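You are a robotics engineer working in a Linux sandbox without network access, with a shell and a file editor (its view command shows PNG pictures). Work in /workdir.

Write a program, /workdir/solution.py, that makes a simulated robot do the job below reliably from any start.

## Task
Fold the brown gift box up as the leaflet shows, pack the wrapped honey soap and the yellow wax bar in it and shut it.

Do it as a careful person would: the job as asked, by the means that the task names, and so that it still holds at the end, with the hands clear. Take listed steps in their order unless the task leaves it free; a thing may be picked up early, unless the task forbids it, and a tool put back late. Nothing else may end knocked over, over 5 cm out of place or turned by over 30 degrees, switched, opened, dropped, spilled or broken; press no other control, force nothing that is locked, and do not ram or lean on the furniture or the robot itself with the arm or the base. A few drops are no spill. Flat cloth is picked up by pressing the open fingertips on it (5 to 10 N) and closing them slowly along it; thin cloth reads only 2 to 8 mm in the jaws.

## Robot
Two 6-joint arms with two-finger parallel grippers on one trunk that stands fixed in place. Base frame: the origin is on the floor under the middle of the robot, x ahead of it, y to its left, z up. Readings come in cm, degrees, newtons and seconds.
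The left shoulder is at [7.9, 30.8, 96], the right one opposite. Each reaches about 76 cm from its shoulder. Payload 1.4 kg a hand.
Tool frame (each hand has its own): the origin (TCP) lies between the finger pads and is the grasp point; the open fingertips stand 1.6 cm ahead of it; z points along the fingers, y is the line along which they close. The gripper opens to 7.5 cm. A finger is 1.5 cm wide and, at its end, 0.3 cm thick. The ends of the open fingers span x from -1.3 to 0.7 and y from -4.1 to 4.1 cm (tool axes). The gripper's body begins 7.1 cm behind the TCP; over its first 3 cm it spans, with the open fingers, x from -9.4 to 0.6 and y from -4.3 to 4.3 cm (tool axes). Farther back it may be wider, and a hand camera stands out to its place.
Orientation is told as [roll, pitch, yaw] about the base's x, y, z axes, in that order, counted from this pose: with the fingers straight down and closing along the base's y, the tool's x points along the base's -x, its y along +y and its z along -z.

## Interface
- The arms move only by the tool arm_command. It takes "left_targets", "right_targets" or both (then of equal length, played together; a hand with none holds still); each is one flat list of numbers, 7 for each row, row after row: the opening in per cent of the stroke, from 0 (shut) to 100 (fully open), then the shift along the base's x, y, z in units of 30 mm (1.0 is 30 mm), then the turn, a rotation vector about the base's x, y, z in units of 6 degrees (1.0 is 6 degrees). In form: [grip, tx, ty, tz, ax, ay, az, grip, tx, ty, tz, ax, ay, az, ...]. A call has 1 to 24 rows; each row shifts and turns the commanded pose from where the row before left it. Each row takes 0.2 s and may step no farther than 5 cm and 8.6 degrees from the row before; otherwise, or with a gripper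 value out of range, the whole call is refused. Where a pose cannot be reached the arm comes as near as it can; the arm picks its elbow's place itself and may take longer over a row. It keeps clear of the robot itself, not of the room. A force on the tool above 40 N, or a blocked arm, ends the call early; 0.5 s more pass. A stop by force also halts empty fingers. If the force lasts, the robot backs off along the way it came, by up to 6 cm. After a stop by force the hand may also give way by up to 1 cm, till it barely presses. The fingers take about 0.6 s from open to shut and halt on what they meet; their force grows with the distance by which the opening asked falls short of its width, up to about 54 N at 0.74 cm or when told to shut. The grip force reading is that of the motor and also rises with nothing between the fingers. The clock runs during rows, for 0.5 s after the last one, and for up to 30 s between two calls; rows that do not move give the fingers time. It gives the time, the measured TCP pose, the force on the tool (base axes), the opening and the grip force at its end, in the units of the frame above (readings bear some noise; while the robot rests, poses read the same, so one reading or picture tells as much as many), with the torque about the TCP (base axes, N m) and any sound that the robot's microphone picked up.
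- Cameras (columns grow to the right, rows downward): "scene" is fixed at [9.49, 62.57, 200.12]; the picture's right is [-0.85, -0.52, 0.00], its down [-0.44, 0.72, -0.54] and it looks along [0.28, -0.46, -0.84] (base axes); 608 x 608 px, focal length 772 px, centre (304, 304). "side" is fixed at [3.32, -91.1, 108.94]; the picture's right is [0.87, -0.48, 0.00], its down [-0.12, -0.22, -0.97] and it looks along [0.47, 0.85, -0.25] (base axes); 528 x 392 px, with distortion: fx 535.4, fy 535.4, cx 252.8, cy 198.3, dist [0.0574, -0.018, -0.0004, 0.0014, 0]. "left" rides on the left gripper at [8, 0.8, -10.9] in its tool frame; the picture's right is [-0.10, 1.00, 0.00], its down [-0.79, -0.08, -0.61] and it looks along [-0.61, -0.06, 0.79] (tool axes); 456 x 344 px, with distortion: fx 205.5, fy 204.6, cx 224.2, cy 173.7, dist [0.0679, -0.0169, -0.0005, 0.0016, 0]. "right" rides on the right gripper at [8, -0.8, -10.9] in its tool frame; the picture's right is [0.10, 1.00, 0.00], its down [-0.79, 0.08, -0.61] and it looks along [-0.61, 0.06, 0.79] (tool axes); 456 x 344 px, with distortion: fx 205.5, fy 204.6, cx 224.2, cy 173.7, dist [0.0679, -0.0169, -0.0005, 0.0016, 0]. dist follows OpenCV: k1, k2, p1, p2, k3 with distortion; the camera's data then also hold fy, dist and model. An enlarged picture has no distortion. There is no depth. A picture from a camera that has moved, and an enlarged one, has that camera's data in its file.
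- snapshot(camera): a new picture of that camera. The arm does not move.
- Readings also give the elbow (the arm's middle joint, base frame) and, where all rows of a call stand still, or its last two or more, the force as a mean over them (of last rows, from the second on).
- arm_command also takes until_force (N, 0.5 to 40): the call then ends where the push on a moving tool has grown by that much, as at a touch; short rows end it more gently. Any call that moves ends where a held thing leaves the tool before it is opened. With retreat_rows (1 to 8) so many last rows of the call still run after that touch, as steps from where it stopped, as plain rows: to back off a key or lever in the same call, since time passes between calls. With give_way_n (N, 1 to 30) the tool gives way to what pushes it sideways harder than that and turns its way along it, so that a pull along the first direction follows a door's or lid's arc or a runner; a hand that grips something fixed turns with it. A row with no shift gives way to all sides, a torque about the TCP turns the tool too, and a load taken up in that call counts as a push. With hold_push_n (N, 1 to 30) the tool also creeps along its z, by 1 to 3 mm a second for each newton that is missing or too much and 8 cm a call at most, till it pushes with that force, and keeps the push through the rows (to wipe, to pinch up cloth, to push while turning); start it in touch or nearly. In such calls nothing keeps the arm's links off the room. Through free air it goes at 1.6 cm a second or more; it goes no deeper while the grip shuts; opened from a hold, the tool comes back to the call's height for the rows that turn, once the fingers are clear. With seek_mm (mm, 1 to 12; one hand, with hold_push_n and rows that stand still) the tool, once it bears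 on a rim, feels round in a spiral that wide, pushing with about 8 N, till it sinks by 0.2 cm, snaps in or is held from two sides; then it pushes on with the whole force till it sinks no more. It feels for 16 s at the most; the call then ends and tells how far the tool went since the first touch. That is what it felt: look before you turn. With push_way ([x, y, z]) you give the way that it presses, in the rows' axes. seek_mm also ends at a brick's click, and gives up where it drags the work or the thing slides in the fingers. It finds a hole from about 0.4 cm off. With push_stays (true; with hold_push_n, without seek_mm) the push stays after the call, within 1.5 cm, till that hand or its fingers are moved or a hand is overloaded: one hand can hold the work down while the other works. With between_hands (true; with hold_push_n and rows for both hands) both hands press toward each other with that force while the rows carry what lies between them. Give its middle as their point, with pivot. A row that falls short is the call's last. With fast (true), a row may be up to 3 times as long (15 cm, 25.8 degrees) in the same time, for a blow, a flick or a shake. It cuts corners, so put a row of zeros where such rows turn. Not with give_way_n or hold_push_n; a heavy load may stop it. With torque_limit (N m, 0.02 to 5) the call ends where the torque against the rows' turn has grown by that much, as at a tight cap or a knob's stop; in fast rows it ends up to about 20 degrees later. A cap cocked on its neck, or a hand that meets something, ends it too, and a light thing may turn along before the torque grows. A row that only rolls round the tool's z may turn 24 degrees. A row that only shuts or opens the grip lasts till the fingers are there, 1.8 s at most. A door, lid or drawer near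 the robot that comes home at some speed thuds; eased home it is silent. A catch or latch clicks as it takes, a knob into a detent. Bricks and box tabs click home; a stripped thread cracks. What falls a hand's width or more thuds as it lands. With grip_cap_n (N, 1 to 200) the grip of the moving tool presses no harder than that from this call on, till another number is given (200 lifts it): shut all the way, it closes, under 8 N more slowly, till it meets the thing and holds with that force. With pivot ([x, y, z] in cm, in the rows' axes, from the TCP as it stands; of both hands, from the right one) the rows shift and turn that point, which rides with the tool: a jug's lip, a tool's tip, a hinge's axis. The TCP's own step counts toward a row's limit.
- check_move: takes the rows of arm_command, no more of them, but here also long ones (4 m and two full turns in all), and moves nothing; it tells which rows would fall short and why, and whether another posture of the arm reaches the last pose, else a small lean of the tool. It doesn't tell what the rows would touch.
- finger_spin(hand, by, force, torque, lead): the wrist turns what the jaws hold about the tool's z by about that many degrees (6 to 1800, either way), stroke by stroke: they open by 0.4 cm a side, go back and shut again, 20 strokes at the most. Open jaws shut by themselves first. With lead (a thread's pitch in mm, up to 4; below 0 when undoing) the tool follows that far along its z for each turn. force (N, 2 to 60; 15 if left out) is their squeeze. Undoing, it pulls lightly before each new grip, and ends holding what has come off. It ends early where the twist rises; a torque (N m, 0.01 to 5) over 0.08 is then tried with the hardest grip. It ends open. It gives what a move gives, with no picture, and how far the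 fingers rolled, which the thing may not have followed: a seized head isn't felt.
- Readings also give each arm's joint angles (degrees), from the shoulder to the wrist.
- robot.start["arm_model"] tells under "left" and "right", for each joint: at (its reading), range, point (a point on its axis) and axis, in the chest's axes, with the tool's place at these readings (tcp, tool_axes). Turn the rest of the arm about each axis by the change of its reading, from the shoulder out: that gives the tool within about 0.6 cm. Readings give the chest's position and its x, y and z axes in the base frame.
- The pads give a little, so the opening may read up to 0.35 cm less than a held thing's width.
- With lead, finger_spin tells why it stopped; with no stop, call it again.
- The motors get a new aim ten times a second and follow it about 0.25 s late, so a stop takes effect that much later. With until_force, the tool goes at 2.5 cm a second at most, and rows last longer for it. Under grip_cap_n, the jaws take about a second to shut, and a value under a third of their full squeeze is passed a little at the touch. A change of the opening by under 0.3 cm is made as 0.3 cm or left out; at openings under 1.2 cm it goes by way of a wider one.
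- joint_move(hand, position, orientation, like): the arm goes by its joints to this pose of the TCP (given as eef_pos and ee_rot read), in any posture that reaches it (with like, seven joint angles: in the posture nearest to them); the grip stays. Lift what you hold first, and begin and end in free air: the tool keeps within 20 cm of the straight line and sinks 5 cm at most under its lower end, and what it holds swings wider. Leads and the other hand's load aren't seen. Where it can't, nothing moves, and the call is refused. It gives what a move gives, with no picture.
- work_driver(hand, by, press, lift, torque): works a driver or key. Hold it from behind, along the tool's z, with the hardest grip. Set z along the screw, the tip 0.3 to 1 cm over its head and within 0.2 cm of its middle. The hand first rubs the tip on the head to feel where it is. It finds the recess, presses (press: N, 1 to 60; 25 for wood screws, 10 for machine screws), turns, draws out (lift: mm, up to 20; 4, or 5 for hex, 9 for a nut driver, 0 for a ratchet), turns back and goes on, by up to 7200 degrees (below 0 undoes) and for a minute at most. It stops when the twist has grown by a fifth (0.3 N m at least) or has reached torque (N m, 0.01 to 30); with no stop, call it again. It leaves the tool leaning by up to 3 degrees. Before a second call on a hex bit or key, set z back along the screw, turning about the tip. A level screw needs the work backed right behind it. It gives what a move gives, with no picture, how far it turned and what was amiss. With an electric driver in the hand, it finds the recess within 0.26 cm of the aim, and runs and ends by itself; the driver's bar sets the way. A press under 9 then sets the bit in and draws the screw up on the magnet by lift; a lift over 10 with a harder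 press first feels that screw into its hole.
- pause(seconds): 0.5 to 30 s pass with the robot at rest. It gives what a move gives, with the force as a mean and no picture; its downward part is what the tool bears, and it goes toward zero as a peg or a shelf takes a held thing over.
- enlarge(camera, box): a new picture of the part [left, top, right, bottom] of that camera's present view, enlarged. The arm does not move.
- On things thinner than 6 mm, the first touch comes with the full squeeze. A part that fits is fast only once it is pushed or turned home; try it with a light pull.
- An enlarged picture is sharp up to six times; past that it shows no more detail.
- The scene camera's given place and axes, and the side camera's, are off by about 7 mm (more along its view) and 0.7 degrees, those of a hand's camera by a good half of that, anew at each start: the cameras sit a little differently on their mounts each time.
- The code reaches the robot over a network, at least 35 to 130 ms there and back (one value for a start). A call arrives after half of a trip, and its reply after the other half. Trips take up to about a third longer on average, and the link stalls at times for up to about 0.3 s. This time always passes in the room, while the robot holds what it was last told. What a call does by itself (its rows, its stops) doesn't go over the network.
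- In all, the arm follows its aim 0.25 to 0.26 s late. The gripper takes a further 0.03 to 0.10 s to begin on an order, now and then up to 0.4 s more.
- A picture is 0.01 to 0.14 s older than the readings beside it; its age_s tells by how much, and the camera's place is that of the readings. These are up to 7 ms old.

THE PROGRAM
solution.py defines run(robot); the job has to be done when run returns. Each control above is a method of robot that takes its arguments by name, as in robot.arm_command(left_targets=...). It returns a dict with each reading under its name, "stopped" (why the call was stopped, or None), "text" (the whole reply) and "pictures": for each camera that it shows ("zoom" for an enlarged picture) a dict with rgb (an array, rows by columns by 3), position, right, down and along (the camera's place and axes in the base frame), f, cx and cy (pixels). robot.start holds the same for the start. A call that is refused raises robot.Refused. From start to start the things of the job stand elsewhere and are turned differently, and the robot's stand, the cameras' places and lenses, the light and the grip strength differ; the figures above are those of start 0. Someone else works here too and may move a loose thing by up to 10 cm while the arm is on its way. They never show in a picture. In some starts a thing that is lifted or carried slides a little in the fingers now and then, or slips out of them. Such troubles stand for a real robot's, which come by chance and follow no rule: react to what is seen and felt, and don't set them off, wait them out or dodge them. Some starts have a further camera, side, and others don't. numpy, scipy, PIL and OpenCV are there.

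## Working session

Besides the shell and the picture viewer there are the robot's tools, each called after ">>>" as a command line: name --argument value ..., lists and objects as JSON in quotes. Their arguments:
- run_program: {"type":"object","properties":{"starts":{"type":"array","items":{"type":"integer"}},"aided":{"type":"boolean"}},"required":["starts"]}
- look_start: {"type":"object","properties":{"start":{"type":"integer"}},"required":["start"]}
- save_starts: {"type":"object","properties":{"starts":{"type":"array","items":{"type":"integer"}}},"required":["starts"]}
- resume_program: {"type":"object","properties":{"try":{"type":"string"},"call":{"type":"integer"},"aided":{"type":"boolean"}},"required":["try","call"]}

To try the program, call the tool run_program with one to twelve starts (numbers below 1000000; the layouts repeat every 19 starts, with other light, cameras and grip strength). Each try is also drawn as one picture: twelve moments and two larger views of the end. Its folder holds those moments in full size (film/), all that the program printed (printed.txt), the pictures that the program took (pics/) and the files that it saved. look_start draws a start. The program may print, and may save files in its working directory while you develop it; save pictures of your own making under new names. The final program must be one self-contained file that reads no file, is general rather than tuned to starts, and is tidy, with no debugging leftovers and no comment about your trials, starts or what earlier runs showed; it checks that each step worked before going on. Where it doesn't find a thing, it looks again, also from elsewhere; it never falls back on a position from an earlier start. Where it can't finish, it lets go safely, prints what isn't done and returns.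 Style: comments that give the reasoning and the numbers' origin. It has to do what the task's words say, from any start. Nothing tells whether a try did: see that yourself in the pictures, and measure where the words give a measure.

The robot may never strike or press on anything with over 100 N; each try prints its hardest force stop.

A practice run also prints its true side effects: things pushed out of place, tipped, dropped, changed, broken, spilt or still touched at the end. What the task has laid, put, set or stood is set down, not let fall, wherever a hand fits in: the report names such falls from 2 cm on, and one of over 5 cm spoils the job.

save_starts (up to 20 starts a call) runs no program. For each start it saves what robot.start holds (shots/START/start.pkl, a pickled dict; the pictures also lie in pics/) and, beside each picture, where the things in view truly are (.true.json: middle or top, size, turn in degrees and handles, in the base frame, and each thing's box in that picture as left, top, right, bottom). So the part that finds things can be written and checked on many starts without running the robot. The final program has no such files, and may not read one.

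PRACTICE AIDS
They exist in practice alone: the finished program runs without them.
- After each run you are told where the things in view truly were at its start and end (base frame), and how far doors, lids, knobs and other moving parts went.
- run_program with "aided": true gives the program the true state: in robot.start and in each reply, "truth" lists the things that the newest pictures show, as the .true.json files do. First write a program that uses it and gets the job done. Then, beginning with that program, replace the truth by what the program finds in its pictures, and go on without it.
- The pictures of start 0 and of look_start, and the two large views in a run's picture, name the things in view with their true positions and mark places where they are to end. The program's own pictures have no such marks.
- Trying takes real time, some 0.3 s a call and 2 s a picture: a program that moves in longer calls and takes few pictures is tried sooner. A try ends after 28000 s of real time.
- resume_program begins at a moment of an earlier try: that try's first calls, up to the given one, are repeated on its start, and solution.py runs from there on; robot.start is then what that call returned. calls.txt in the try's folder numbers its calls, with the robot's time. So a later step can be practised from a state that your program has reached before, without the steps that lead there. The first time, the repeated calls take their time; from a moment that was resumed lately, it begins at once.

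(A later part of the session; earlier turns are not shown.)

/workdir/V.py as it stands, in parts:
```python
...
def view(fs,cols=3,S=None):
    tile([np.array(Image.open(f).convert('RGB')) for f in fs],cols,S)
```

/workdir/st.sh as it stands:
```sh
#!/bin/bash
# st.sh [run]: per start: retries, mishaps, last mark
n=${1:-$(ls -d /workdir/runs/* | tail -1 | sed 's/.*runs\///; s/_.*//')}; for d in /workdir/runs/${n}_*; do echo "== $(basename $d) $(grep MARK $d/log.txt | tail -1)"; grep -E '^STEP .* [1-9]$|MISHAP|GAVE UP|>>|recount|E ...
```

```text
truly, parts that move: brown gift box right wall top turns from 90 (shut) to 0 (open) degrees: 0 at the start, -0.1 to 99.1 on the way, 83 at the end; brown gift box right outer wall turns from 90 (shut) to 0 (open) degrees: -0 at the start, -0 to 90.4 on the way, 89.6 at the end; brown gift box right inner wall turns from 90 (shut) to 0 (open) degrees: 0 at the start, 0 to 109.4 on the way, 96.3 at the end; brown gift box right front ear turns from 90 (shut) to 0 (open) degrees: -0 at the start, -8.2 to 149 on the way, 89.5 at the end; brown gift box right back ear turns from 90 (shut) to 0 (open) degrees: 0 at the start, -25 to 139.8 on the way, 89.5 at the end; brown gift box front wall turns from 90 (shut) to 0 (open) degrees: 0 at the start, 0 to 138.9 on the way, 89.2 at the end; brown gift box back wall turns from 90 (shut) to 0 (open) degrees: -0 at the start, -0 to 145.5 on the way, 91.2 at the end; brown gift box right lid wing turns from 90 (shut) to 0 (open) degrees: 0 at the start, 0 to 171.9 on the way, 103 at the end
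The box is folded, packed and shut.

start 344: the program ran to its end; ended at 1162 s after 648 calls; force stops 0; side effects: none; picture: runs/103_start344/film.png
truly, at the start (base frame, cm): brown gift box middle [37.4, -2.8, 74.1], turned -103.0 degrees; wrapped honey soap middle [39.5, 24.8, 75.0], turned -9.0 degrees; brown gift box inside top [37.8, -2.9, 74.3], turned -103.0 degrees; yellow wax bar middle [48.8, -34.9, 74.8], turned 13.0 degrees; brown gift box left front ear middle [31.7, 10.2, 74.1], turned to -0.0 degrees (shut 90.0, open 0.0); brown gift box right inner wall middle [33.2, -21.7, 74.1], turned to 0.0 degrees (shut 90.0, open 0.0); brown gift box right wall top middle [33.9, -18.4, 74.1], turned to 0.0 degrees (shut 90.0, open 0.0); brown gift box left outer wall middle [40.2, 9.4, 74.1], turned to -0.0 degrees (shut 90.0, open 0.0); brown gift box right outer wall middle [34.7, -15.0, 74.1], turned to -0.0 degrees (shut 90.0, open 0.0); brown gift box left wall top middle [40.9, 12.8, 74.1], turned to 0.0 degrees (shut 90.0, open 0.0); brown gift box right back ear middle [43.1, -15.7, 74.1], turned to 0.0 degrees (shut 90.0, open 0.0); brown gift box left inner wall middle [41.7, 16.2, 74.1], turned to 0.0 degrees (shut 90.0, open 0.0); brown gift box front wall middle [29.1, -0.9, 74.1], turned to 0.0 degrees (shut 90.0, open 0.0); brown gift box right front ear middle [26.7, -12.0, 74.1], turned to -0.0 degrees (shut 90.0, open 0.0); brown gift box left back ear middle [48.1, 6.5, 74.1], turned to 0.0 degrees (shut 90.0, open 0.0); brown gift box right lid wing middle [51.7, -16.8, 74.1], turned to 0.0 degrees (shut 90.0, open 0.0)
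truly, at the end (base frame, cm): brown gift box middle [27.4, -4.7, 79.5], turned -78.0 degrees; wrapped honey soap middle [40.8, 39.1, 75.0], turned 0.0 degrees; brown gift box inside top [27.6, -4.7, 79.1], turned -78.0 degrees; yellow wax bar middle [41.2, -38.5, 74.8], turned 1.0 degrees; brown gift box right wall top middle [35.2, -16.5, 80.0], turned to 54.4 degrees (shut 90.0, open 0.0); brown gift box right outer wall middle [32.1, -15.3, 79.8], turned to 51.8 degrees (shut 90.0, open 0.0); brown gift box right front ear middle [32.1, -13.1, 83.2], turned to 87.2 degrees (shut 90.0, open 0.0); brown gift box right inner wall middle [35.8, -13.3, 80.1], turned to 56.8 degrees (shut 90.0, open 0.0); brown gift box left inner wall middle [23.9, 14.3, 79.6], turned to 1.4 degrees (shut 90.0, open 0.0); brown gift box right back ear middle [32.7, -13.1, 76.5], turned to 84.6 degrees (shut 90.0, open 0.0); brown gift box right lid wing middle [41.4, -12.6, 74.2], turned to 0.6 degrees (shut 90.0, open 0.0); brown gift box left wall top middle [24.4, 11.0, 79.5], turned to 1.4 degrees (shut 90.0, open 0.0); brown gift box front wall middle [29.9, -4.2, 85.6], turned to 83.1 degrees (shut 90.0, open 0.0); brown gift box left outer wall middle [25.0, 7.5, 79.5], turned to 1.4 degrees (shut 90.0, open 0.0); brown gift box left front ear middle [28.5, 4.8, 83.2], turned to 85.9 degrees (shut 90.0, open 0.0); brown gift box left lid wing middle [37.1, 8.0, 74.2], turned to 0.3 degrees (shut 90.0, open 0.0)
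truly, parts that move: brown gift box left front ear turns from 90 (shut) to 0 (open) degrees: -0 at the start, -7.4 to 144.7 on the way, 85.9 at the end; brown gift box right inner wall turns from 90 (shut) to 0 (open) degrees: 0 at the start, 0 to 99 on the way, 56.8 at the end; brown gift box right wall top turns from 90 (shut) to 0 (open) degrees: 0 at the start, -0.1 to 99.1 on the way, 54.4 at the end; brown gift box left outer wall turns from 90 (shut) to 0 (open) degrees: -0 at the start, -0 to 1.4 on the way, 1.4 at the end; brown gift box right outer wall turns from 90 (shut) to 0 (open) degrees: -0 at the start, -0 to 90.4 on the way, 51.8 at the end; brown gift box left wall top turns from 90 (shut) to 0 (open) degrees: 0 at the start, 0 to 1.4 on the way, 1.4 at the end; brown gift box right back ear turns from 90 (shut) to 0 (open) degrees: 0 at the start, -22 to 141.8 on the way, 84.6 at the end; brown gift box left inner wall turns from 90 (shut) to 0 (open) degrees: 0 at the start, 0 to 1.4 on the way, 1.4 at the end
Trying to lock the right side: the inner wall is not between the fingers.
Trying to lock the right side: the box was not found.
Trying to lock the right side: the box was not found.
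Trying to lock the right side: the box was not found.
Trying to lock the right side: the box was not found.
Trying to lock the right side: the box was not found.
Trying to lock the right side: the box was not found.
Trying to lock the right side: the box was not found.
Not done: could not lock the right side; the steps after that were left undone.

start 345: the program ran to its end; ended at 1114 s after 679 calls; force stops 0; side effects: none; picture: runs/103_start345/film.png
truly, at the start (base frame, cm): brown gift box middle [45.7, -14.7, 74.1], turned -32.0 degrees; wrapped honey soap middle [59.3, 33.1, 75.0], turned 125.0 degrees; brown gift box inside top [45.9, -14.3, 74.3], turned -32.0 degrees; yellow wax bar middle [59.4, -39.1, 74.8], turned 84.0 degrees; brown gift box front wall middle [41.2, -21.9, 74.1], turned to 0.0 degrees (shut 90.0, open 0.0)
truly, at the end (base frame, cm): brown gift box middle [36.9, 0.8, 74.1], turned -90.0 degrees; wrapped honey soap middle [37.7, 3.2, 75.3], turned -179.0 degrees; brown gift box inside top [37.3, 0.8, 74.3], turned -90.0 degrees; yellow wax bar middle [37.4, -2.6, 75.1], turned 1.0 degrees; brown gift box left wall top middle [36.9, 9.8, 80.5], turned to 83.4 degrees (shut 90.0, open 0.0); brown gift box left outer wall middle [36.9, 10.1, 77.3], turned to 89.6 degrees (shut 90.0, open 0.0); brown gift box right wall top middle [36.9, -8.2, 80.5], turned to 83.3 degrees (shut 90.0, open 0.0); brown gift box left front ear middle [33.8, 9.8, 77.2], turned to 89.5 degrees (shut 90.0, open 0.0); brown gift box left inner wall middle [36.9, 9.4, 77.4], turned to 95.9 degrees (shut 90.0, open 0.0); brown gift box left back ear middle [39.8, 9.8, 77.1], turned to 89.5 degrees (shut 90.0, open 0.0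); brown gift box left lid wing middle [37.0, 8.6, 77.9], turned to 100.0 degrees (shut 90.0, open 0.0); brown gift box right outer wall middle [36.9, -8.6, 77.3], turned to 89.6 degrees (shut 90.0, open 0.0); brown gift box right front ear middle [33.9, -8.2, 77.2], turned to 89.5 degrees (shut 90.0, open 0.0); brown gift box right inner wall middle [36.9, -7.8, 77.4], turned to 96.0 degrees (shut 90.0, open 0.0); brown gift box right back ear middle [39.9, -8.2, 77.1], turned to 89.5 degrees (shut 90.0, open 0.0); brown gift box right lid wing middle [37.1, -7.0, 77.9], turned to 100.3 degrees (shut 90.0, open 0.0)
truly, parts that move: brown gift box front wall turns from 90 (shut) to 0 (open) degrees: 0 at the start, 0 to 138.4 on the way, 89.3 at the end; brown gift box left lid wing turns from 90 (shut) to 0 (open) degrees: 0 at the start, 0 to 166.8 on the way, 100 at the end; brown gift box left back ear turns from 90 (shut) to 0 (open) degrees: 0 at the start, -22.3 to 141 on the way, 89.5 at the end; brown gift box tuck flap turns from 90 (shut) to 0 (open) degrees: -0 at the start, -0 to 115.3 on the way, 88.2 at the end; brown gift box right front ear turns from 90 (shut) to 0 (open) degrees: -0 at the start, -7.2 to 149.9 on the way, 89.5 at the end; brown gift box left front ear turns from 90 (shut) to 0 (open) degrees: -0 at the start, -7.2 to 145.2 on the way, 89.5 at the end; brown gift box right outer wall turns from 90 (shut) to 0 (open) degrees: -0 at the start, -0 to 90.4 on the way, 89.6 at the end; brown gift box right wall top turns from 90 (shut) to 0 (open) degrees: 0 at the start, -0.2 to 99.1 on the way, 83.3 at the end
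The box is folded, packed and shut.

start 346: the program ran to its end; ended at 500 s after 509 calls; force stops 0; side effects: none; picture: runs/103_start346/film.png
truly, at the start (base frame, cm): brown gift box middle [31.4, -1.7, 74.1], turned -27.0 degrees; wrapped honey soap middle [25.0, 23.5, 75.0], turned 52.0 degrees; brown gift box inside top [31.6, -1.3, 74.3], turned -27.0 degrees; yellow wax bar middle [23.0, -34.6, 74.8], turned 115.0 degrees; brown gift box right front ear middle [37.8, -14.3, 74.1], turned to -0.0 degrees (shut 90.0, open 0.0); brown gift box back wall middle [35.2, 6.0, 74.1], turned to -0.0 degrees (shut 90.0, open 0.0); brown gift box left back ear middle [25.0, 10.9, 74.1], turned to 0.0 degrees (shut 90.0, open 0.0); brown gift box lid middle [39.0, 13.5, 74.1], turned to -0.0 degrees (shut 90.0, open 0.0); brown gift box left lid wing middle [29.6, 18.2, 74.1], turned to 0.0 degrees (shut 90.0, open 0.0); brown gift box front wall middle [27.6, -9.3, 74.1], turned to 0.0 degrees (shut 90.0, open 0.0); brown gift box right outer wall middle [42.6, -7.3, 74.1], turned to -0.0 degrees (shut 90.0, open 0.0); brown gift box right wall top middle [45.7, -8.8, 74.1], turned to 0.0 degrees (shut 90.0, open 0.0); brown gift box left outer wall middle [20.2, 3.9, 74.1], turned to -0.0 degrees (shut 90.0, open 0.0); brown gift box right inner wall middle [48.8, -10.3, 74.1], turned to 0.0 degrees (shut 90.0, open 0.0); brown gift box tuck flap middle [42.6, 20.7, 74.1], turned to -0.0 degrees (shut 90.0, open 0.0); brown gift box left wall top middle [17.1, 5.5, 74.1], turned to -0.0 degrees (shut 90.0, open 0.0)
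truly, at the end (base frame, cm): brown gift box middle [31.4, -1.7, 74.1], turned -27.0 degrees; wrapped honey soap middle [40.3, 38.6, 75.0], turned 0.0 degrees; brown gift box inside top [31.6, -1.3, 74.3], turned -27.0 degrees; yellow wax bar middle [16.1, -28.8, 74.8], turned 116.0 degrees; brown gift box tuck flap middle [42.6, 20.7, 74.1], turned to -0.0 degrees (shut 90.0, open 0.0); brown gift box left lid wing middle [29.6, 18.2, 74.1], turned to 0.0 degrees (shut 90.0, open 0.0); brown gift box right front ear middle [37.8, -14.3, 74.1], turned to -0.0 degrees (shut 90.0, open 0.0); brown gift box lid middle [39.0, 13.5, 74.1], turned to -0.0 degrees (shut 90.0, open 0.0); brown gift box left back ear middle [25.0, 10.9, 74.1], turned to 0.0 degrees (shut 90.0, open 0.0); brown gift box front wall middle [27.6, -9.3, 74.1], turned to 0.0 degrees (shut 90.0, open 0.0); leaflet middle [66.5, -24.5, 87.3], turned -79.0 degrees; brown gift box right inner wall middle [48.8, -10.3, 74.1], turned to 0.0 degrees (shut 90.0, open 0.0); brown gift box right wall top middle [45.7, -8.8, 74.1], turned to 0.0 degrees (shut 90.0, open 0.0); brown gift box right outer wall middle [42.6, -7.3, 74.1], turned to -0.0 degrees (shut 90.0, open 0.0); brown gift box back wall middle [35.2, 6.0, 74.1], turned to -0.0 degrees (shut 90.0, open 0.0); brown gift box right lid wing middle [48.4, 8.8, 74.1], turned to 0.0 degrees (shut 90.0, open 0.0)
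truly, parts that move: brown gift box right front ear turns from 90 (shut) to 0 (open) degrees: -0 at the start, -0 to -0 on the way, -0 at the end; brown gift box back wall turns from 90 (shut) to 0 (open) degrees: -0 at the start, -0 to -0 on the way, -0 at the end; brown gift box left back ear turns from 90 (shut) to 0 (open) degrees: 0 at the start, 0 to 0 on the way, 0 at the end; brown gift box lid turns from 90 (shut) to 0 (open) degrees: -0 at the start, -0 to -0 on the way, -0 at the end; brown gift box left lid wing turns from 90 (shut) to 0 (open) degrees: 0 at the start, 0 to 0 on the way, 0 at the end; brown gift box front wall turns from 90 (shut) to 0 (open) degrees: 0 at the start, 0 to 0 on the way, 0 at the end; brown gift box right outer wall turns from 90 (shut) to 0 (open) degrees: -0 at the start, -0 to -0 on the way, -0 at the end; brown gift box right wall top turns from 90 (shut) to 0 (open) degrees: 0 at the start, 0 to 0 on the way, 0 at the end
Trying to lay the blank out: the hands are in each other's way or too near the robot.
Trying to lay the blank out: the hands are in each other's way or too near the robot.
Trying to lay the blank out: the hands are in each other's way or too near the robot.
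Trying to lay the blank out: the hands are in each other's way or too near the robot.
Trying to lay the blank out: the hands are in each other's way or too near the robot.
Trying to lay the blank out: the hands are in each other's way or too near the robot.
Trying to lay the blank out: the hands are in each other's way or too near the robot.
Trying to lay the blank out: the hands are in each other's way or too near the robot.
Not done: could not lay the blank out; the steps after that were left undone.

start 347: the program ran to its end; ended at 1169 s after 679 calls; force stops 0; side effects: none; picture: runs/103_start347/film.png
truly, at the start (base frame, cm): brown gift box middle [55.5, 0.4, 74.1], turned 64.0 degrees; wrapped honey soap middle [54.9, 22.2, 75.0], turned 21.0 degrees; brown gift box inside top [55.1, 0.5, 74.3], turned 64.0 degrees; yellow wax bar middle [42.7, -31.6, 74.8], turned 129.0 degrees; brown gift box right lid wing middle [44.8, 17.2, 74.1], turned to 0.0 degrees (shut 90.0, open 0.0); brown gift box left inner wall middle [47.0, -17.1, 74.1], turned to 0.0 degrees (shut 90.0, open 0.0)
truly, at the end (base frame, cm): brown gift box middle [37.4, 1.6, 74.1], turned -89.0 degrees; wrapped honey soap middle [38.2, 4.5, 75.3], turned 2.0 degrees; brown gift box inside top [37.8, 1.6, 74.3], turned -89.0 degrees; yellow wax bar middle [38.3, -1.8, 75.1], turned -179.0 degrees; brown gift box left wall top middle [37.2, 10.6, 80.5], turned to 81.1 degrees (shut 90.0, open 0.0); brown gift box left outer wall middle [37.1, 10.9, 77.3], turned to 89.6 degrees (shut 90.0, open 0.0); brown gift box left front ear middle [34.1, 10.5, 77.2], turned to 89.5 degrees (shut 90.0, open 0.0); brown gift box right wall top middle [37.6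, -7.4, 80.5], turned to 81.2 degrees (shut 90.0, open 0.0); brown gift box left inner wall middle [37.2, 10.2, 77.5], turned to 98.2 degrees (shut 90.0, open 0.0); brown gift box left back ear middle [40.1, 10.7, 77.1], turned to 89.5 degrees (shut 90.0, open 0.0); brown gift box left lid wing middle [37.3, 9.3, 77.9], turned to 101.7 degrees (shut 90.0, open 0.0); brown gift box right outer wall middle [37.6, -7.8, 77.3], turned to 89.6 degrees (shut 90.0, open 0.0); brown gift box right front ear middle [34.5, -7.5, 77.2], turned to 89.5 degrees (shut 90.0, open 0.0); brown gift box right inner wall middle [37.6, -7.1, 77.5], turned to 98.1 degrees (shut 90.0, open 0.0); brown gift box right back ear middle [40.6, -7.4, 77.1], turned to 89.5 degrees (shut 90.0, open 0.0); brown gift box right lid wing middle [37.7, -6.1, 78.0], turned to 102.7 degrees (shut 90.0, open 0.0)
truly, parts that move: brown gift box right lid wing turns from 90 (shut) to 0 (open) degrees: 0 at the start, 0 to 172 on the way, 102.7 at the end; brown gift box left inner wall turns from 90 (shut) to 0 (open) degrees: 0 at the start, 0 to 108 on the way, 98.2 at the end; brown gift box tuck flap turns from 90 (shut) to 0 (open) degrees: -0 at the start, -0 to 115.2 on the way, 88.2 at the end; brown gift box right back ear turns from 90 (shut) to 0 (open) degrees: 0 at the start, -22.2 to 139.3 on the way, 89.5 at the end; brown gift box lid turns from 90 (shut) to 0 (open) degrees: -0 at the start, -4.9 to 91.3 on the way, 91.3 at the end; brown gift box right inner wall turns from 90 (shut) to 0 (open) degrees: 0 at the start, 0 to 111.6 on the way, 98.1 at the end; brown gift box back wall turns from 90 (shut) to 0 (open) degrees: -0 at the start, -0 to 144.4 on the way, 91.2 at the end; brown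 gift box right wall top turns from 90 (shut) to 0 (open) degrees: 0 at the start, 0 to 99 on the way, 81.2 at the end
The box is folded, packed and shut.
```

```bash
cd /workdir; ./st.sh 103 | cut -c1-150 | head -90; echo; sed -n '/MARK ears /,$p' runs/103_start344/log.txt | head -40 | cut -c1-200
```

```text
== 103_start338 MARK shut call 637 t 1100.10 cpu 39
STEP pack the soap and the wax bar 1
PEEK end 637 37.5 0.8 -89.0 0.0 Rwi=102 Lwi=102
== 103_start339 MARK shut call 670 t 1153.30 cpu 40
STEP pack the soap and the wax bar 1
PEEK end 670 38.6 1.2 -90.0 0.0 Rwi=103 Lin=99 Lwi=103
== 103_start340 MARK shut call 655 t 1077.80 cpu 38
  >> 422 stopped in row 1 (left hand): the held thing left the tool; the commanded pose is now the measured one
recount left -0.0 -0.2 0.2
recount right 0.3 0.3 0.1
STEP pack the soap and the wax bar 1
PEEK end 655 37.1 1.3 -92.0 0.0 Rwi=102 Lwi=103
== 103_start341 MARK shut call 686 t 1141.70 cpu 40
  >> 376 stopped in row 1 (right hand): the held thing left the tool; the commanded pose is now the measured one
recount right 0.0 -0.4 0.2
recount left 0.2 -0.1 0.3
  >> 435 stopped in row 1 (right hand): the force on the tool passed its limit at 40 N (the readings are from after the stop); the commanded pose is n
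MISHAP 435 the move was stopped: stopped in row 1 (right hand): the force on the tool passed its limit at 40 N (the readings are from after the stop);
recount left -0.0 0.1 0.1
recount right 0.1 0.1 0.2
STEP lock the left side 1
STEP pack the soap and the wax bar 1
PEEK end 686 37.6 0.2 -91.0 0.0 Rwi=102 Lwi=102
== 103_start342 MARK shut call 657 t 1129.10 cpu 43
  >> 430 stopped in row 1 (left hand): the held thing left the tool; the commanded pose is now the measured one
recount left 0.1 0.1 0.2
recount right 0.0 0.1 0.2
STEP pack the soap and the wax bar 1
PEEK end 657 37.9 0.9 -90.0 0.0 Rwi=103 Lwi=102
== 103_start343 MARK shut call 688 t 1128.80 cpu 43
STEP pack the soap and the wax bar 1
PEEK end 688 37.8 0.4 -89.0 0.0 Rwi=103 Lwi=102
== 103_start344 MARK ears call 340 t 604.10 cpu 25
MISHAP 400 the inner wall is not between the fingers
MISHAP 435 the box was not found
MISHAP 469 the box was not found
MISHAP 503 the box was not found
MISHAP 537 the box was not found
MISHAP 571 the box was not found
MISHAP 605 the box was not found
MISHAP 639 the box was not found
GAVE UP lock the right side
== 103_start345 MARK shut call 679 t 1114.20 cpu 41
STEP pack the soap and the wax bar 1
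PEEK end 679 36.9 0.8 -90.0 0.0 Rwi=100 Lwi=100
== 103_start346 
  >> 80 right hand out of reach, approached as far as the arm can: row 2 (row 2: the arm would meet the robot's body; short by 0.4 cm and 0.0 degrees)
  >> 81 right hand out of reach, approached as far as the arm can: row 1 (row 1: the arm would meet the robot's body; short by 1.7 cm and 0.0 degrees)
MISHAP 81 the hands are in each other's way or too near the robot
recount left 0.1 0.1 0.1
recount right -0.1 -0.1 0.1
STEP lay the blank out 1
  >> 150 right hand out of reach, approached as far as the arm can: row 6 (row 6: the arm would meet the robot's body; short by 1.8 cm and 3.0 degrees
MISHAP 150 the hands are in each other's way or too near the robot
recount left 0.1 0.0 0.1
recount right 0.1 -0.0 0.1
STEP lay the blank out 2
  >> 219 right hand out of reach, approached as far as the arm can: row 6 (row 6: the arm would meet the robot's body; short by 1.8 cm and 3.0 degrees
MISHAP 219 the hands are in each other's way or too near the robot
recount left 0.0 -0.1 -0.0
recount right -0.0 -0.1 0.0
STEP lay the blank out 3
  >> 288 right hand out of reach, approached as far as the arm can: row 6 (row 6: the arm would meet the robot's body; short by 1.6 cm and 3.0 degrees
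MISHAP 288 the hands are in each other's way or too near the robot
recount left -0.1 -0.0 0.0
recount right 0.1 -0.1 0.1
STEP lay the blank out 4
  >> 357 right hand out of reach, approached as far as the arm can: row 6 (row 6: the arm would meet the robot's body; short by 1.7 cm and 3.0 degrees
MISHAP 357 the hands are in each other's way or too near the robot
recount left -0.1 0.0 -0.0
recount right -0.2 0.0 0.4
STEP lay the blank out 5
  >> 426 right hand out of reach, approached as far as the arm can: row 6 (row 6: the arm would meet the robot's body; short by 1.7 cm and 3.0 degrees
MISHAP 426 the hands are in each other's way or too near the robot
recount left -0.2 0.1 0.1
recount right 0.2 0.0 0.3
STEP lay the blank out 6
  >> 495 right hand out of reach, approached as far as the arm can: row 6 (row 6: the arm would meet the robot's body; short by 1.5 cm and 2.0 degrees
  >> 496 right hand out of reach, approached as far as the arm can: row 1 (row 1: the arm would meet the robot's body; short by 4.8 cm and 8.0 degrees
MISHAP 496 the hands are in each other's way or too near the robot
  >> 501 right hand out of reach, approached as far as the arm can: row 1 (row 1: the arm would meet the robot's body; short by 2.4 cm and 4.0 degrees
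MISHAP 501 the hands are in each other's way or too near the robot
GAVE UP lay the blank out
recount left -0.0 0.1 0.0
recount right 0.0 0.1 0.0
== 103_start347 MARK shut call 679 t 1168.60 cpu 42
STEP pack the soap and the wax bar 1
PEEK end 679 37.4 1.6 -89.0 0.0 Rwi=103 Lwi=102

MARK ears call 340 t 604.10 cpu 25
STEP lock the right side 0
fit80 c354 lrs q0.85/453 box 37.9 0.5 -89 (err -0.8 -0.3 -0) front=88[87] back=67[75] Rbaea=78[84] Rou=3[4] Lbaea=78[84]
fit81 c361 lrs q0.90/480 box 37.9 0.5 -89 (err -0.8 -0.3 -0) front=87[87] back=66[75] lid=13[-1] Rou=39 Lbaea=77[84] Lwi=6[0]
fit82 c368 lrs q0.96/496 box 37.9 0.5 -89 (err -0.8 -0.3 0) front=87[87] back=84[86] lid=5[1]
  lag 373 r 4.5 -3.0 6.8 | -0.7 0.1 0.4
PEEK die 381 38.7 0.8 -89.0 0.0 front=87 back=86 Rfrea=90 Rbaea=90 Rou=90 Rto=98 Rin=61 Lfrea=86 Lbaea=84
die gap 1.66 54.70 0.0 -0.4 -0.9
die gap 1.51 49.70 0.0 -0.4 -1.1
die gap 1.53 55.50 -0.0 -0.4 -1.1
die gap 1.32 54.70 -0.0 -0.3 -1.1
die gap 1.24 52.70 -0.1 -0.3 -1.2
die gap 1.30 54.60 -0.2 -0.3 -1.2
MISHAP 400 the inner wall is not between the fingers
PEEK mishap 403 38.7 0.8 -89.0 0.0 front=86 back=86 Rfrea=89 Rbaea=89 Rou=89 Rto=72 Rin=91 Lfrea=86 Lbaea=84
fit83 c415 lrs q0.04/498 box 37.3 0.4 -93 (err 9.9 5.1 -15 tilt 85) front=72[83] back=97 Rbaea=78[85] Rou=93[52] Rto=11[54] Rin=8[57]
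fit84 c415 lrs q0.17/437 box 30.6 -11.4 -111 (err 3.2 -6.7 -33 tilt 85) front=54[83] back=111 Rbaea=78[85] Rou=37[52] Rto=2[54] Rin=5[57]
fit85 c415 lrs q0.17/437 box 30.6 -11.4 -111 (err 3.2 -6.7 -33 tilt 85) front=54[83] back=111 Rbaea=78[85] Rou=37[52] Rto=2[54] Rin=5[57]
fit86 c415 lrs q0.09/565 box 43.8 -5.0 50 (err 16.4 -0.3 128 tilt 85) front=103[83] back=80 Rbaea=78[85] Rou=56[52] Rto=2[54] Rin=7[57]
fit87 c420 lrs q0.12/387 box 38.7 -0.3 -91 (err 11.3 4.4 -13 tilt 85) front=101[83] back=99 Rbaea=78[85] Rou=2[52] Rto=31[54] Rin=23[57]
fit88 c420 lrs q0.21/350 box 32.9 1.8 -91 (err 5.5 6.5 -13 tilt 85) front=72[83] back=92 Rbaea=77[85] Rou=60[52] Rto=-34[54] Rin=-31[57]
fit89 c420 lrs q0.29/339 box 42.2 0.4 101 (err 14.8 5.1 179 tilt 85) front=108[83] back=67 Rbaea=77[85] Rou=38[52] Rto=58[54] Rin=64[57]
fit90 c420 lrs q0.29/339 box 42.2 0.4 101 (err 14.8 5.1 179 tilt 85) front=108[83] back=67 Rbaea=77[85] Rou=38[52] Rto=58[54] Rin=64[57]
fit91 c425 lrs q0.04/192 box 34.7 0.9 -89 (err 7.3 5.6 -11 tilt 85) front=87[83] back=99 Rbaea=78[85] Rou=37[52] Rto=2[54] Rin=5[57]
fit92 c425 lrs q0.23/256 box 38.9 1.4 -52 (err 11.5 6.1 26 tilt 85) front=90[83] back=79 Rbaea=78[85] Rou=38[52] Rto=9[54] Rin=14[57]
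fit93 c425 lrs q0.23/256 box 38.9 1.4 -52 (err 11.5 6.1 26 tilt 85) front=90[83] back=79 Rbaea=78[85] Rou=38[52] Rto=9[54] Rin=14[57]
fit94 c425 lrs q0.13/381 box 42.9 -4.5 54 (err 15.5 0.2 132 tilt 85) front=97[83] back=82 Rbaea=78[85] Rou=50[52] Rto=8[54] Rin=26[57]
fit95 c430 lrs q0.09/627 box 38.1 -1.4 -90 (err 10.7 3.3 -12 tilt 85) front=65[83] back=52 Rbaea=78[85] Rou=60[52] Rto=4[54] Rin=6[57] Lwi=7[0]
fit96 c430 lrs q0.22/511 box 32.8 -6.5 -78 (err 5.4 -1.8 0 tilt 85) front=84[83] back=101 Rbaea=77[85] Rou=86[52] Rto=-2[54] Rin=-5[57]
fit97 c430 lrs q0.22/511 box 32.8 -6.5 -78 (err 5.4 -1.8 0 tilt 85) front=84[83] back=101 Rbaea=77[85] Rou=86[52] Rto=-2[54] Rin=-5[57]
fit98 c430 lrs q0.15/435 box 38.4 -5.4 53 (err 11.0 -0.7 131 tilt 85) front=57[83] back=95 Rbaea=78[85] Rou=42[52] Rto=-1[54] Rin=4[57]
fit99 c435 lrs q0.13/308 box 36.8 0.7 -74 (err 9.4 5.4 4 tilt 85) front=54[83] back=97 Rbaea=78[85] Rou=54[52] Rto=54[54] Rin=22[57]
fit100 c435 lrs q0.20/314 box 31.2 -5.3 -102 (err 3.8 -0.6 -24 tilt 85) front=39[83] back=81 Rbaea=78[85] Rou=68[52] Rto=16[54] Rin=17[57]
fit101 c435 lrs q0.20/314 box 31.2 -5.3 -102 (err 3.8 -0.6 -24 tilt 85) front=39[83] back=81 Rbaea=78[85] Rou=68[52] Rto=16[54] Rin=17[57]
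fit102 c435 lrs q0.22/294 box 35.6 0.3 68 (err 8.2 5.0 146 tilt 85) front=55[83] back=81 Rbaea=78[85] Rou=49[52] Rto=14[54] Rin=31[57]
MISHAP 435 the box was not found
PEEK mishap 438 27.4 -4.7 -78.0 85.0 front=83 Rfrea=87 Rbaea=85 Rou=52 Rto=54 Rin=57 Lfrea=86 Lbaea=83
fit103 c449 lrs q0.04/510 box 37.4 0.4 -92 (err 10.0 5.1 -14 tilt 85) front=77[83] back=96 Rbaea=78[85] Rou=91[52] Rto=13[54] Rin=11[57]
fit104 c449 lrs q0.15/462 box 30.8 -11.1 -111 (err 3.4 -6.4 -33 tilt 85) front=49[83] back=112 Rbaea=78[85] Rou=89[52] Rto=12[54] Rin=12[57]
fit105 c449 lrs q0.15/462 box 30.8 -11.1 -111 (err 3.4 -6.4 -33 tilt 85) front=49[83] back=112 Rbaea=78[85] Rou=89[52] Rto=12[54] Rin=12[57]
```

```bash
cd /workdir; grep -v '^fit' runs/103_start346/log.txt | head -40 | cut -c1-220; echo; sed -n '/MARK right /,/MARK tray/p' runs/103_start341/log.txt | cut -c1-200
```

```text
STEP lay the blank out 0
tips left -0.9 -0.5 -0.2 -1.5 1.71
tips right -0.9 -0.1 1.1 -0.0 2.00
bar27 c51 soap lrr q0.90 at 24.6 23.6 1.0 54 (err -0.4 0.1 0.0 2)
bar29 c51 wax  rss q0.75 at 23.8 -34.1 0.8 115 (err 0.8 0.5 0.0 0)
bar30 c51 wax  rss q0.68 at 23.8 -33.8 0.8 115 (err 0.8 0.8 0.0 0)
bar31 c51 wax  srs q0.60 at 23.4 -32.9 0.8 115 (err 0.4 1.7 0.0 0)
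bar32 c51 wax  lll q0.00 at 38.9 -69.9 0.8 96 (err 15.9 -35.3 0.0 -19)
bar33 c51 wax  ll q0.00 at 40.3 -65.9 0.8 96 (err 17.3 -31.3 0.0 -19)
places 33.0 0.0 5.00 37.0 0.0
bar35 c55 soap l q0.99 at 24.7 23.6 1.0 53 (err -0.3 0.1 0.0 1)
bar37 c73 soap l q1.00 at 39.9 39.0 1.0 0 (err -0.4 0.4 0.0 0)
bar39 c78 wax  r q0.99 at 22.8 -34.7 0.8 115 (err -0.2 -0.1 0.0 -0)
  >> 80 right hand out of reach, approached as far as the arm can: row 2 (row 2: the arm would meet the robot's body; short by 0.4 cm and 0.0 degrees)
  >> 81 right hand out of reach, approached as far as the arm can: row 1 (row 1: the arm would meet the robot's body; short by 1.7 cm and 0.0 degrees)
MISHAP 81 the hands are in each other's way or too near the robot
PEEK mishap 84 31.4 -1.7 -27.0 0.0 
recount left 0.1 0.1 0.1
recount right -0.1 -0.1 0.1
STEP lay the blank out 1
tips left 0.2 0.1 -0.5 -0.5 0.68
tips right -0.4 -0.1 0.7 -0.1 1.13
bar66 c140 soap lrr q0.93 at 39.9 39.0 1.0 0 (err -0.4 0.4 0.0 0)
bar68 c140 wax  rss q0.59 at 17.4 -28.9 0.8 115 (err 1.3 -0.1 0.0 -1)
bar69 c140 wax  sss q0.76 at 17.9 -28.9 0.8 106 (err 1.8 -0.1 0.0 -10)
bar70 c140 wax  lll q0.00 at 38.6 -69.9 0.8 96 (err 22.5 -41.1 0.0 -20)
bar71 c140 wax  rss q0.54 at 17.6 -30.1 0.8 109 (err 1.5 -1.3 0.0 -7)
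bar72 c140 wax  lrl q0.00 at 34.1 -65.9 0.8 94 (err 18.0 -37.1 0.0 -22)
places 33.0 0.0 5.00 37.0 0.0
  >> 150 right hand out of reach, approached as far as the arm can: row 6 (row 6: the arm would meet the robot's body; short by 1.8 cm and 3.0 degrees)
MISHAP 150 the hands are in each other's way or too near the robot
PEEK mishap 153 31.4 -1.7 -27.0 0.0 
recount left 0.1 0.0 0.1
recount right 0.1 -0.0 0.1
STEP lay the blank out 2
tips left 0.3 0.1 -0.3 -0.3 0.49
tips right -0.5 -0.1 0.6 -0.1 1.20
bar99 c209 soap lrr q0.94 at 39.9 39.0 1.0 0 (err -0.4 0.4 0.0 0)
bar101 c209 wax  rss q0.59 at 17.4 -28.9 0.8 115 (err 1.3 -0.1 0.0 -1)
bar102 c209 wax  sss q0.76 at 17.9 -28.9 0.8 106 (err 1.8 -0.1 0.0 -10)

MARK right call 399 t 685.80 cpu 28
STEP lock the left side 0
fit84 c413 lrs q0.92/291 box 38.3 0.5 -90 (err 0.5 0.7 1) Lou=4[5]
fit85 c420 lrs q0.94/329 box 38.3 0.7 -90 (err 0.5 0.9 1) Lou=38
  lag 430 l -7.3 -3.0 2.9 | -0.2 -0.1 -0.7
PEEK die 433 37.8 -0.2 -91.0 0.0 front=90 Rfrea=90 Rbaea=90 Rou=90 Rto=83 Rin=96 Lfrea=90 Lbaea=90 Lou=90 Lto=98 Lin=61
  >> 435 stopped in row 1 (right hand): the force on the tool passed its limit at 40 N (the readings are from after the stop); the commanded pose is now the measured one
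MISHAP 435 the move was stopped: stopped in row 1 (right hand): the force on the tool passed its limit at 40 N (the readings are from after the stop); the commanded pose is now the measured one
PEEK mishap 438 37.9 -0.1 -91.0 0.0 front=89 Rfrea=90 Rbaea=90 Rou=90 Rto=83 Rin=96 Lfrea=90 Lbaea=90 Lou=90 Lto=75 Lin=105
recount left -0.0 0.1 0.1
recount right 0.1 0.1 0.2
fit86 c451 lrs q0.93/480 box 38.3 0.5 -90 (err 0.4 0.6 1) Lbaea=84[90] Lou=93[90] Lto=3[78] Lin=4[101]
STEP lock the left side 1
  >> 464 heard: click, click
seat 0.93 10.40 -0.0 0.1 0.9
fit87 c478 lrs q0.98/533 box 38.3 0.6 -89 (err 0.4 0.6 1) Lbaea=84[90] Lou=96[90] Lto=61[83] Lin=126[96]
fit88 c481 lrs q0.97/515 box 38.3 0.6 -89 (err 0.4 0.6 1) front=90 back=86
MARK tray call 481 t 796.40 cpu 32
```

```bash
cd /workdir; ls runs/103_start344/peek* runs/103_start346/peek* | head -20; python3 -c "
from V import *
view(['runs/103_start344/peek0381_die.jpg','runs/103_start344/peek0403_mishap.jpg','runs/103_start346/peek0084_mishap.jpg','runs/103_start346/peek0153_mishap.jpg'],1)"; sed -n 76,90p runs/103_start346/calls.txt | cut -c1-200; for d in runs/103_* runs/100_* runs/096_*; do echo $(basename $d | cut -c10-) $(grep -E 'die gap|PEEK die' $d/log.txt | sed 's/PEEK.*/|/; s/die gap \([0-9.]*\) [0-9.]* \(.*\)/\1[\2]/' | awk '{if (NF>1) print $1"" $2","$3; else print}' | sed 's/\[-*[0-9]\.[0-9]/[/'); done
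```

```text
runs/103_start344/peek0219_b140.jpg
runs/103_start344/peek0252_f140.jpg
runs/103_start344/peek0381_die.jpg
runs/103_start344/peek0403_mishap.jpg
runs/103_start344/peek0438_mishap.jpg
runs/103_start344/peek0472_mishap.jpg
runs/103_start344/peek0506_mishap.jpg
runs/103_start344/peek0540_mishap.jpg
runs/103_start344/peek0574_mishap.jpg
runs/103_start344/peek0608_mishap.jpg
runs/103_start344/peek0642_mishap.jpg
runs/103_start346/peek0084_mishap.jpg
runs/103_start346/peek0153_mishap.jpg
runs/103_start346/peek0222_mishap.jpg
runs/103_start346/peek0291_mishap.jpg
runs/103_start346/peek0360_mishap.jpg
runs/103_start346/peek0429_mishap.jpg
runs/103_start346/peek0499_mishap.jpg
runs/103_start346/peek0504_mishap.jpg
76 84.4 s check_move
77 87.7 s arm_command
78 87.7 s enlarge
79 88.8 s arm_command
80 89.8 s arm_command
81 90.5 s arm_command
82 90.6 s enlarge
83 90.7 s enlarge
84 90.8 s enlarge
85 91.8 s arm_command
86 92.8 s arm_command
87 93.6 s arm_command
88 97.0 s arm_command
89 100.2 s arm_command
90 101.0 s arm_command
338 | 1.61[-0.5,-1.0] 1.33[-0.4,-1.2] 0.84[-0.1,-1.2] | 1.29[0.5,-0.9] 0.84[0.3,-0.3]
339 | 0.83[-0.1,-0.6] | 1.36[0.5,-0.9] 0.85[0.2,-0.2]
340 | 1.45[-0.5,-1.0] 0.85[-0.1,0.0] | 1.61[0.7,-0.4] 0.85[0.3,-0.1]
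341 | 0.83[-0.2,-0.5] |
342 | 1.71[-0.4,-0.9] 1.65[-0.5,-0.1] 0.84[-0.1,0.4] | 0.84[0.1,0.2]
343 | 1.56[-0.3,-1.0] 0.86[0.0,-0.2] | 1.46[0.4,-0.9] 0.86[0.1,0.0]
344 | 1.66[-0.4,-0.9] 1.51[-0.4,-1.1] 1.53[-0.4,-1.1] 1.32[-0.3,-1.1] 1.24[-0.3,-1.2] 1.30[-0.3,-1.2]
345 | 0.88[-0.1,-0.5] | 1.57[0.5,-0.9] 0.85[0.1,-1.0]
346
347 | 0.86[-0.1,-0.7] | 0.86[0.1,-0.7]
328 | 0.88[-0.2,-0.3] | 1.32[0.3,-0.9] 0.84[0.1,-0.0]
329 | 1.61[-0.5,-0.9] 0.84[-0.2,-0.4] | 0.84[0.1,-0.7]
330 | 0.85[-0.2,-0.7] | 1.22[0.3,-0.9] 0.85[-0.0,-0.1]
331 | 0.84[-0.3,-0.7] | 1.51[0.4,-0.9] 0.84[-0.0,-1.2]
332 | 1.58[-0.5,-1.0] 0.88[-0.2,0.3] | 0.86[0.0,-0.7]
333 | 1.56[-0.6,-0.8] 0.86[-0.3,-0.9] | 1.64[0.6,-0.7] 0.86[0.1,-0.1]
334 | 0.85[-0.2,-0.8] | 1.44[0.5,-1.0] 0.85[0.3,0.4]
335
336 | 1.43[-0.4,-0.7] 0.85[-0.2,-0.0] | 1.64[0.5,-0.9] 1.57[0.6,-1.1] 1.52[0.6,-1.1] 1.47[0.6,-1.1] 1.48[0.6,-1.1] 1.45[0.6,-1.2] | 0.86[-0.1,-0.1]
337 | 0.86[-0.2,-0.9] | 1.29[0.5,-0.8] 0.87[0.1,-0.9]
314 | 1.50[-0.4,-0.7] 0.84[-0.1,-0.9] | 1.57[0.5,-0.9] 1.57[0.5,-0.4] 0.84[0.1,0.3]
318 | 1.57[-0.5,-0.9] 0.84[-0.1,-0.3] | 1.57[0.6,-0.9] 1.47[0.6,-1.0] 1.34[0.5,-1.0] 1.26[0.5,-1.1] 0.86[0.2,-1.1]
320 | 0.84[-0.1,-0.7] | 1.64[0.5,-0.9]
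321 | 1.51[-0.5,-0.7] 0.86[-0.1,-0.1] | 1.53[0.5,-0.8] 0.86[0.1,-0.1]
322 | 0.86[-0.1,-0.9] | 1.50[0.5,-0.7] 0.86[0.2,-0.3]
324 | 1.45[-0.4,-1.0] 0.85[-0.1,0.0] | 1.76[0.5,-1.0] 1.46[0.6,-0.3] 0.85[0.2,-0.0]
326 | 1.43[-0.3,-0.9] 0.85[-0.1,-1.1] | 0.85[0.2,-0.8]
327 | 1.63[-0.6,-0.8] 0.86[-0.3,-0.9] | 1.50[0.4,-1.0] 0.85[0.1,0.0]
```

View /workdir/pics/sheet.png

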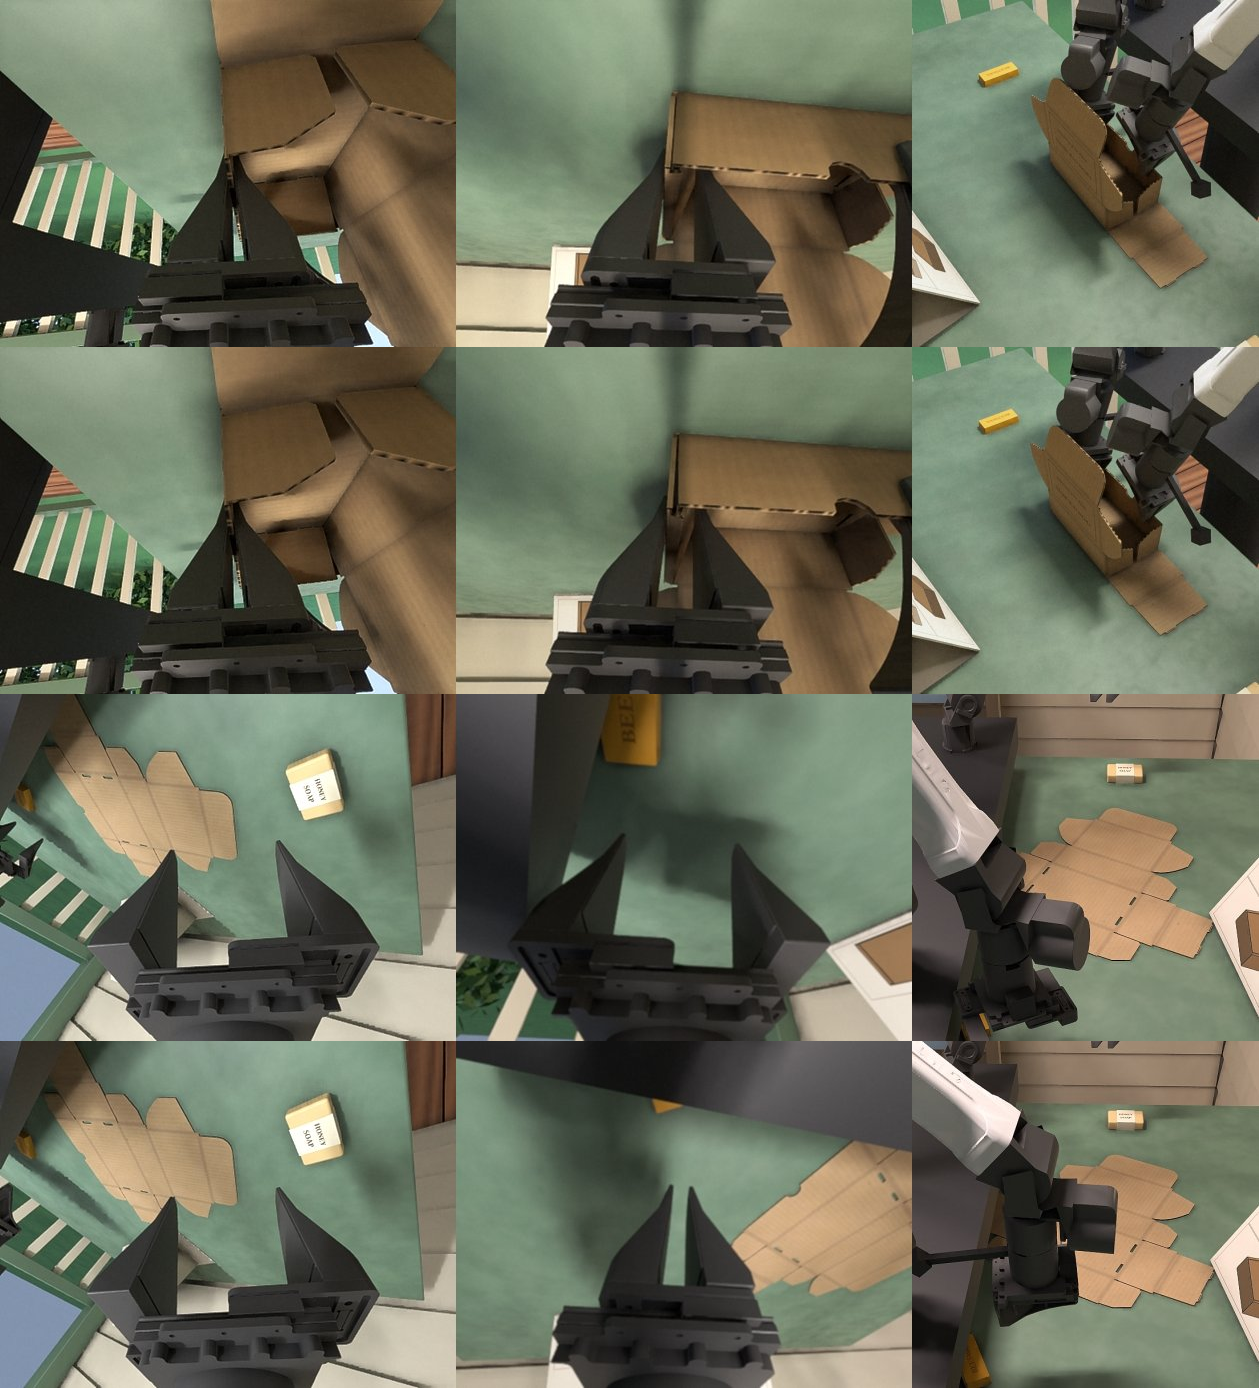

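```bash
cd /workdir; ls exp; sed -n 370,402p runs/103_start344/calls.txt | tr '\n' ';'; grep MARK runs/100_start336/log.txt runs/096_start318/log.txt runs/096_start320/log.txt runs/103_start341/log.txt | grep -E 'right|ears '; grep -H 'PEEK die' runs/100_start336/log.txt runs/096_start318/log.txt runs/096_start320/log.txt runs/103_start341/log.txt | cut -c1-60
```

```text
base.py
bend.py
cal.py
cal1.pkl
e1.py
e10.py
e11.py
e12.py
e13.py
e14.py
e15.py
e16.py
e17.py
e18.py
e19.py
e2.py
e20.py
e21.py
e22.py
e23.py
e24.py
e25.py
e26.py
e27.py
e28.py
e29.py
e3.py
e30.py
e31.py
e32.py
e33.py
e34.py
e35.py
e36.py
e37.py
e4.py
e5.py
e6.py
e7.py
e8.py
e9.py
f1.py
f2.py
f3.py
f4.py
g1.py
g2.py
g3.py
g4.py
ops.py
shift.py
tb.py
370 658.0 s arm_command;371 660.2 s arm_command;372 661.8 s arm_command;373 664.1 s arm_command;374 665.6 s arm_command;375 666.6 s arm_command;376 667.6 s arm_command;377 668.6 s arm_command;378 669.4 s arm_command;379 669.5 s enlarge;380 669.6 s enlarge;381 669.7 s enlarge;382 671.2 s arm_command;383 672.3 s arm_command;384 673.1 s arm_command;385 674.5 s arm_command;386 675.7 s arm_command;387 676.5 s arm_command;388 677.8 s arm_command;389 678.8 s arm_command;390 679.6 s arm_command;391 680.6 s arm_command;392 681.8 s arm_command;393 682.6 s arm_command;394 683.6 s arm_command;395 684.5 s arm_command;396 685.4 s arm_command;397 686.3 s arm_command;398 687.3 s arm_command;399 688.1 s arm_command;400 689.9 s arm_command;401 690.0 s enlarge;402 690.3 s enlarge;runs/100_start336/log.txt:MARK ears call 311 t 581.30 cpu 39
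runs/100_start336/log.txt:MARK right call 379 t 676.10 cpu 47
runs/096_start318/log.txt:MARK ears call 344 t 619.90 cpu 39
runs/096_start318/log.txt:MARK right call 412 t 714.10 cpu 48
runs/096_start320/log.txt:MARK ears call 439 t 845.80 cpu 54
runs/096_start320/log.txt:MARK right call 503 t 941.20 cpu 62
runs/103_start341/log.txt:MARK ears call 334 t 595.20 cpu 22
runs/103_start341/log.txt:MARK right call 399 t 685.80 cpu 28
runs/100_start336/log.txt:PEEK die 353 38.3 0.4 -89.0 0.0 fr
runs/100_start336/log.txt:PEEK die 413 38.5 -0.1 -90.0 0.0 f
runs/100_start336/log.txt:PEEK die 489 38.2 0.0 -91.0 0.0 fr
runs/096_start318/log.txt:PEEK die 385 38.8 0.4 -89.0 0.0 fr
runs/096_start318/log.txt:PEEK die 446 39.0 -0.1 -91.0 0.0 f
runs/096_start320/log.txt:PEEK die 480 38.9 1.2 -88.0 0.0 fr
runs/096_start320/log.txt:PEEK die 537 38.9 0.5 -89.0 0.0 fr
runs/103_start341/log.txt:PEEK die 375 37.7 0.1 -90.0 0.0 fr
runs/103_start341/log.txt:PEEK die 433 37.8 -0.2 -91.0 0.0 f
```

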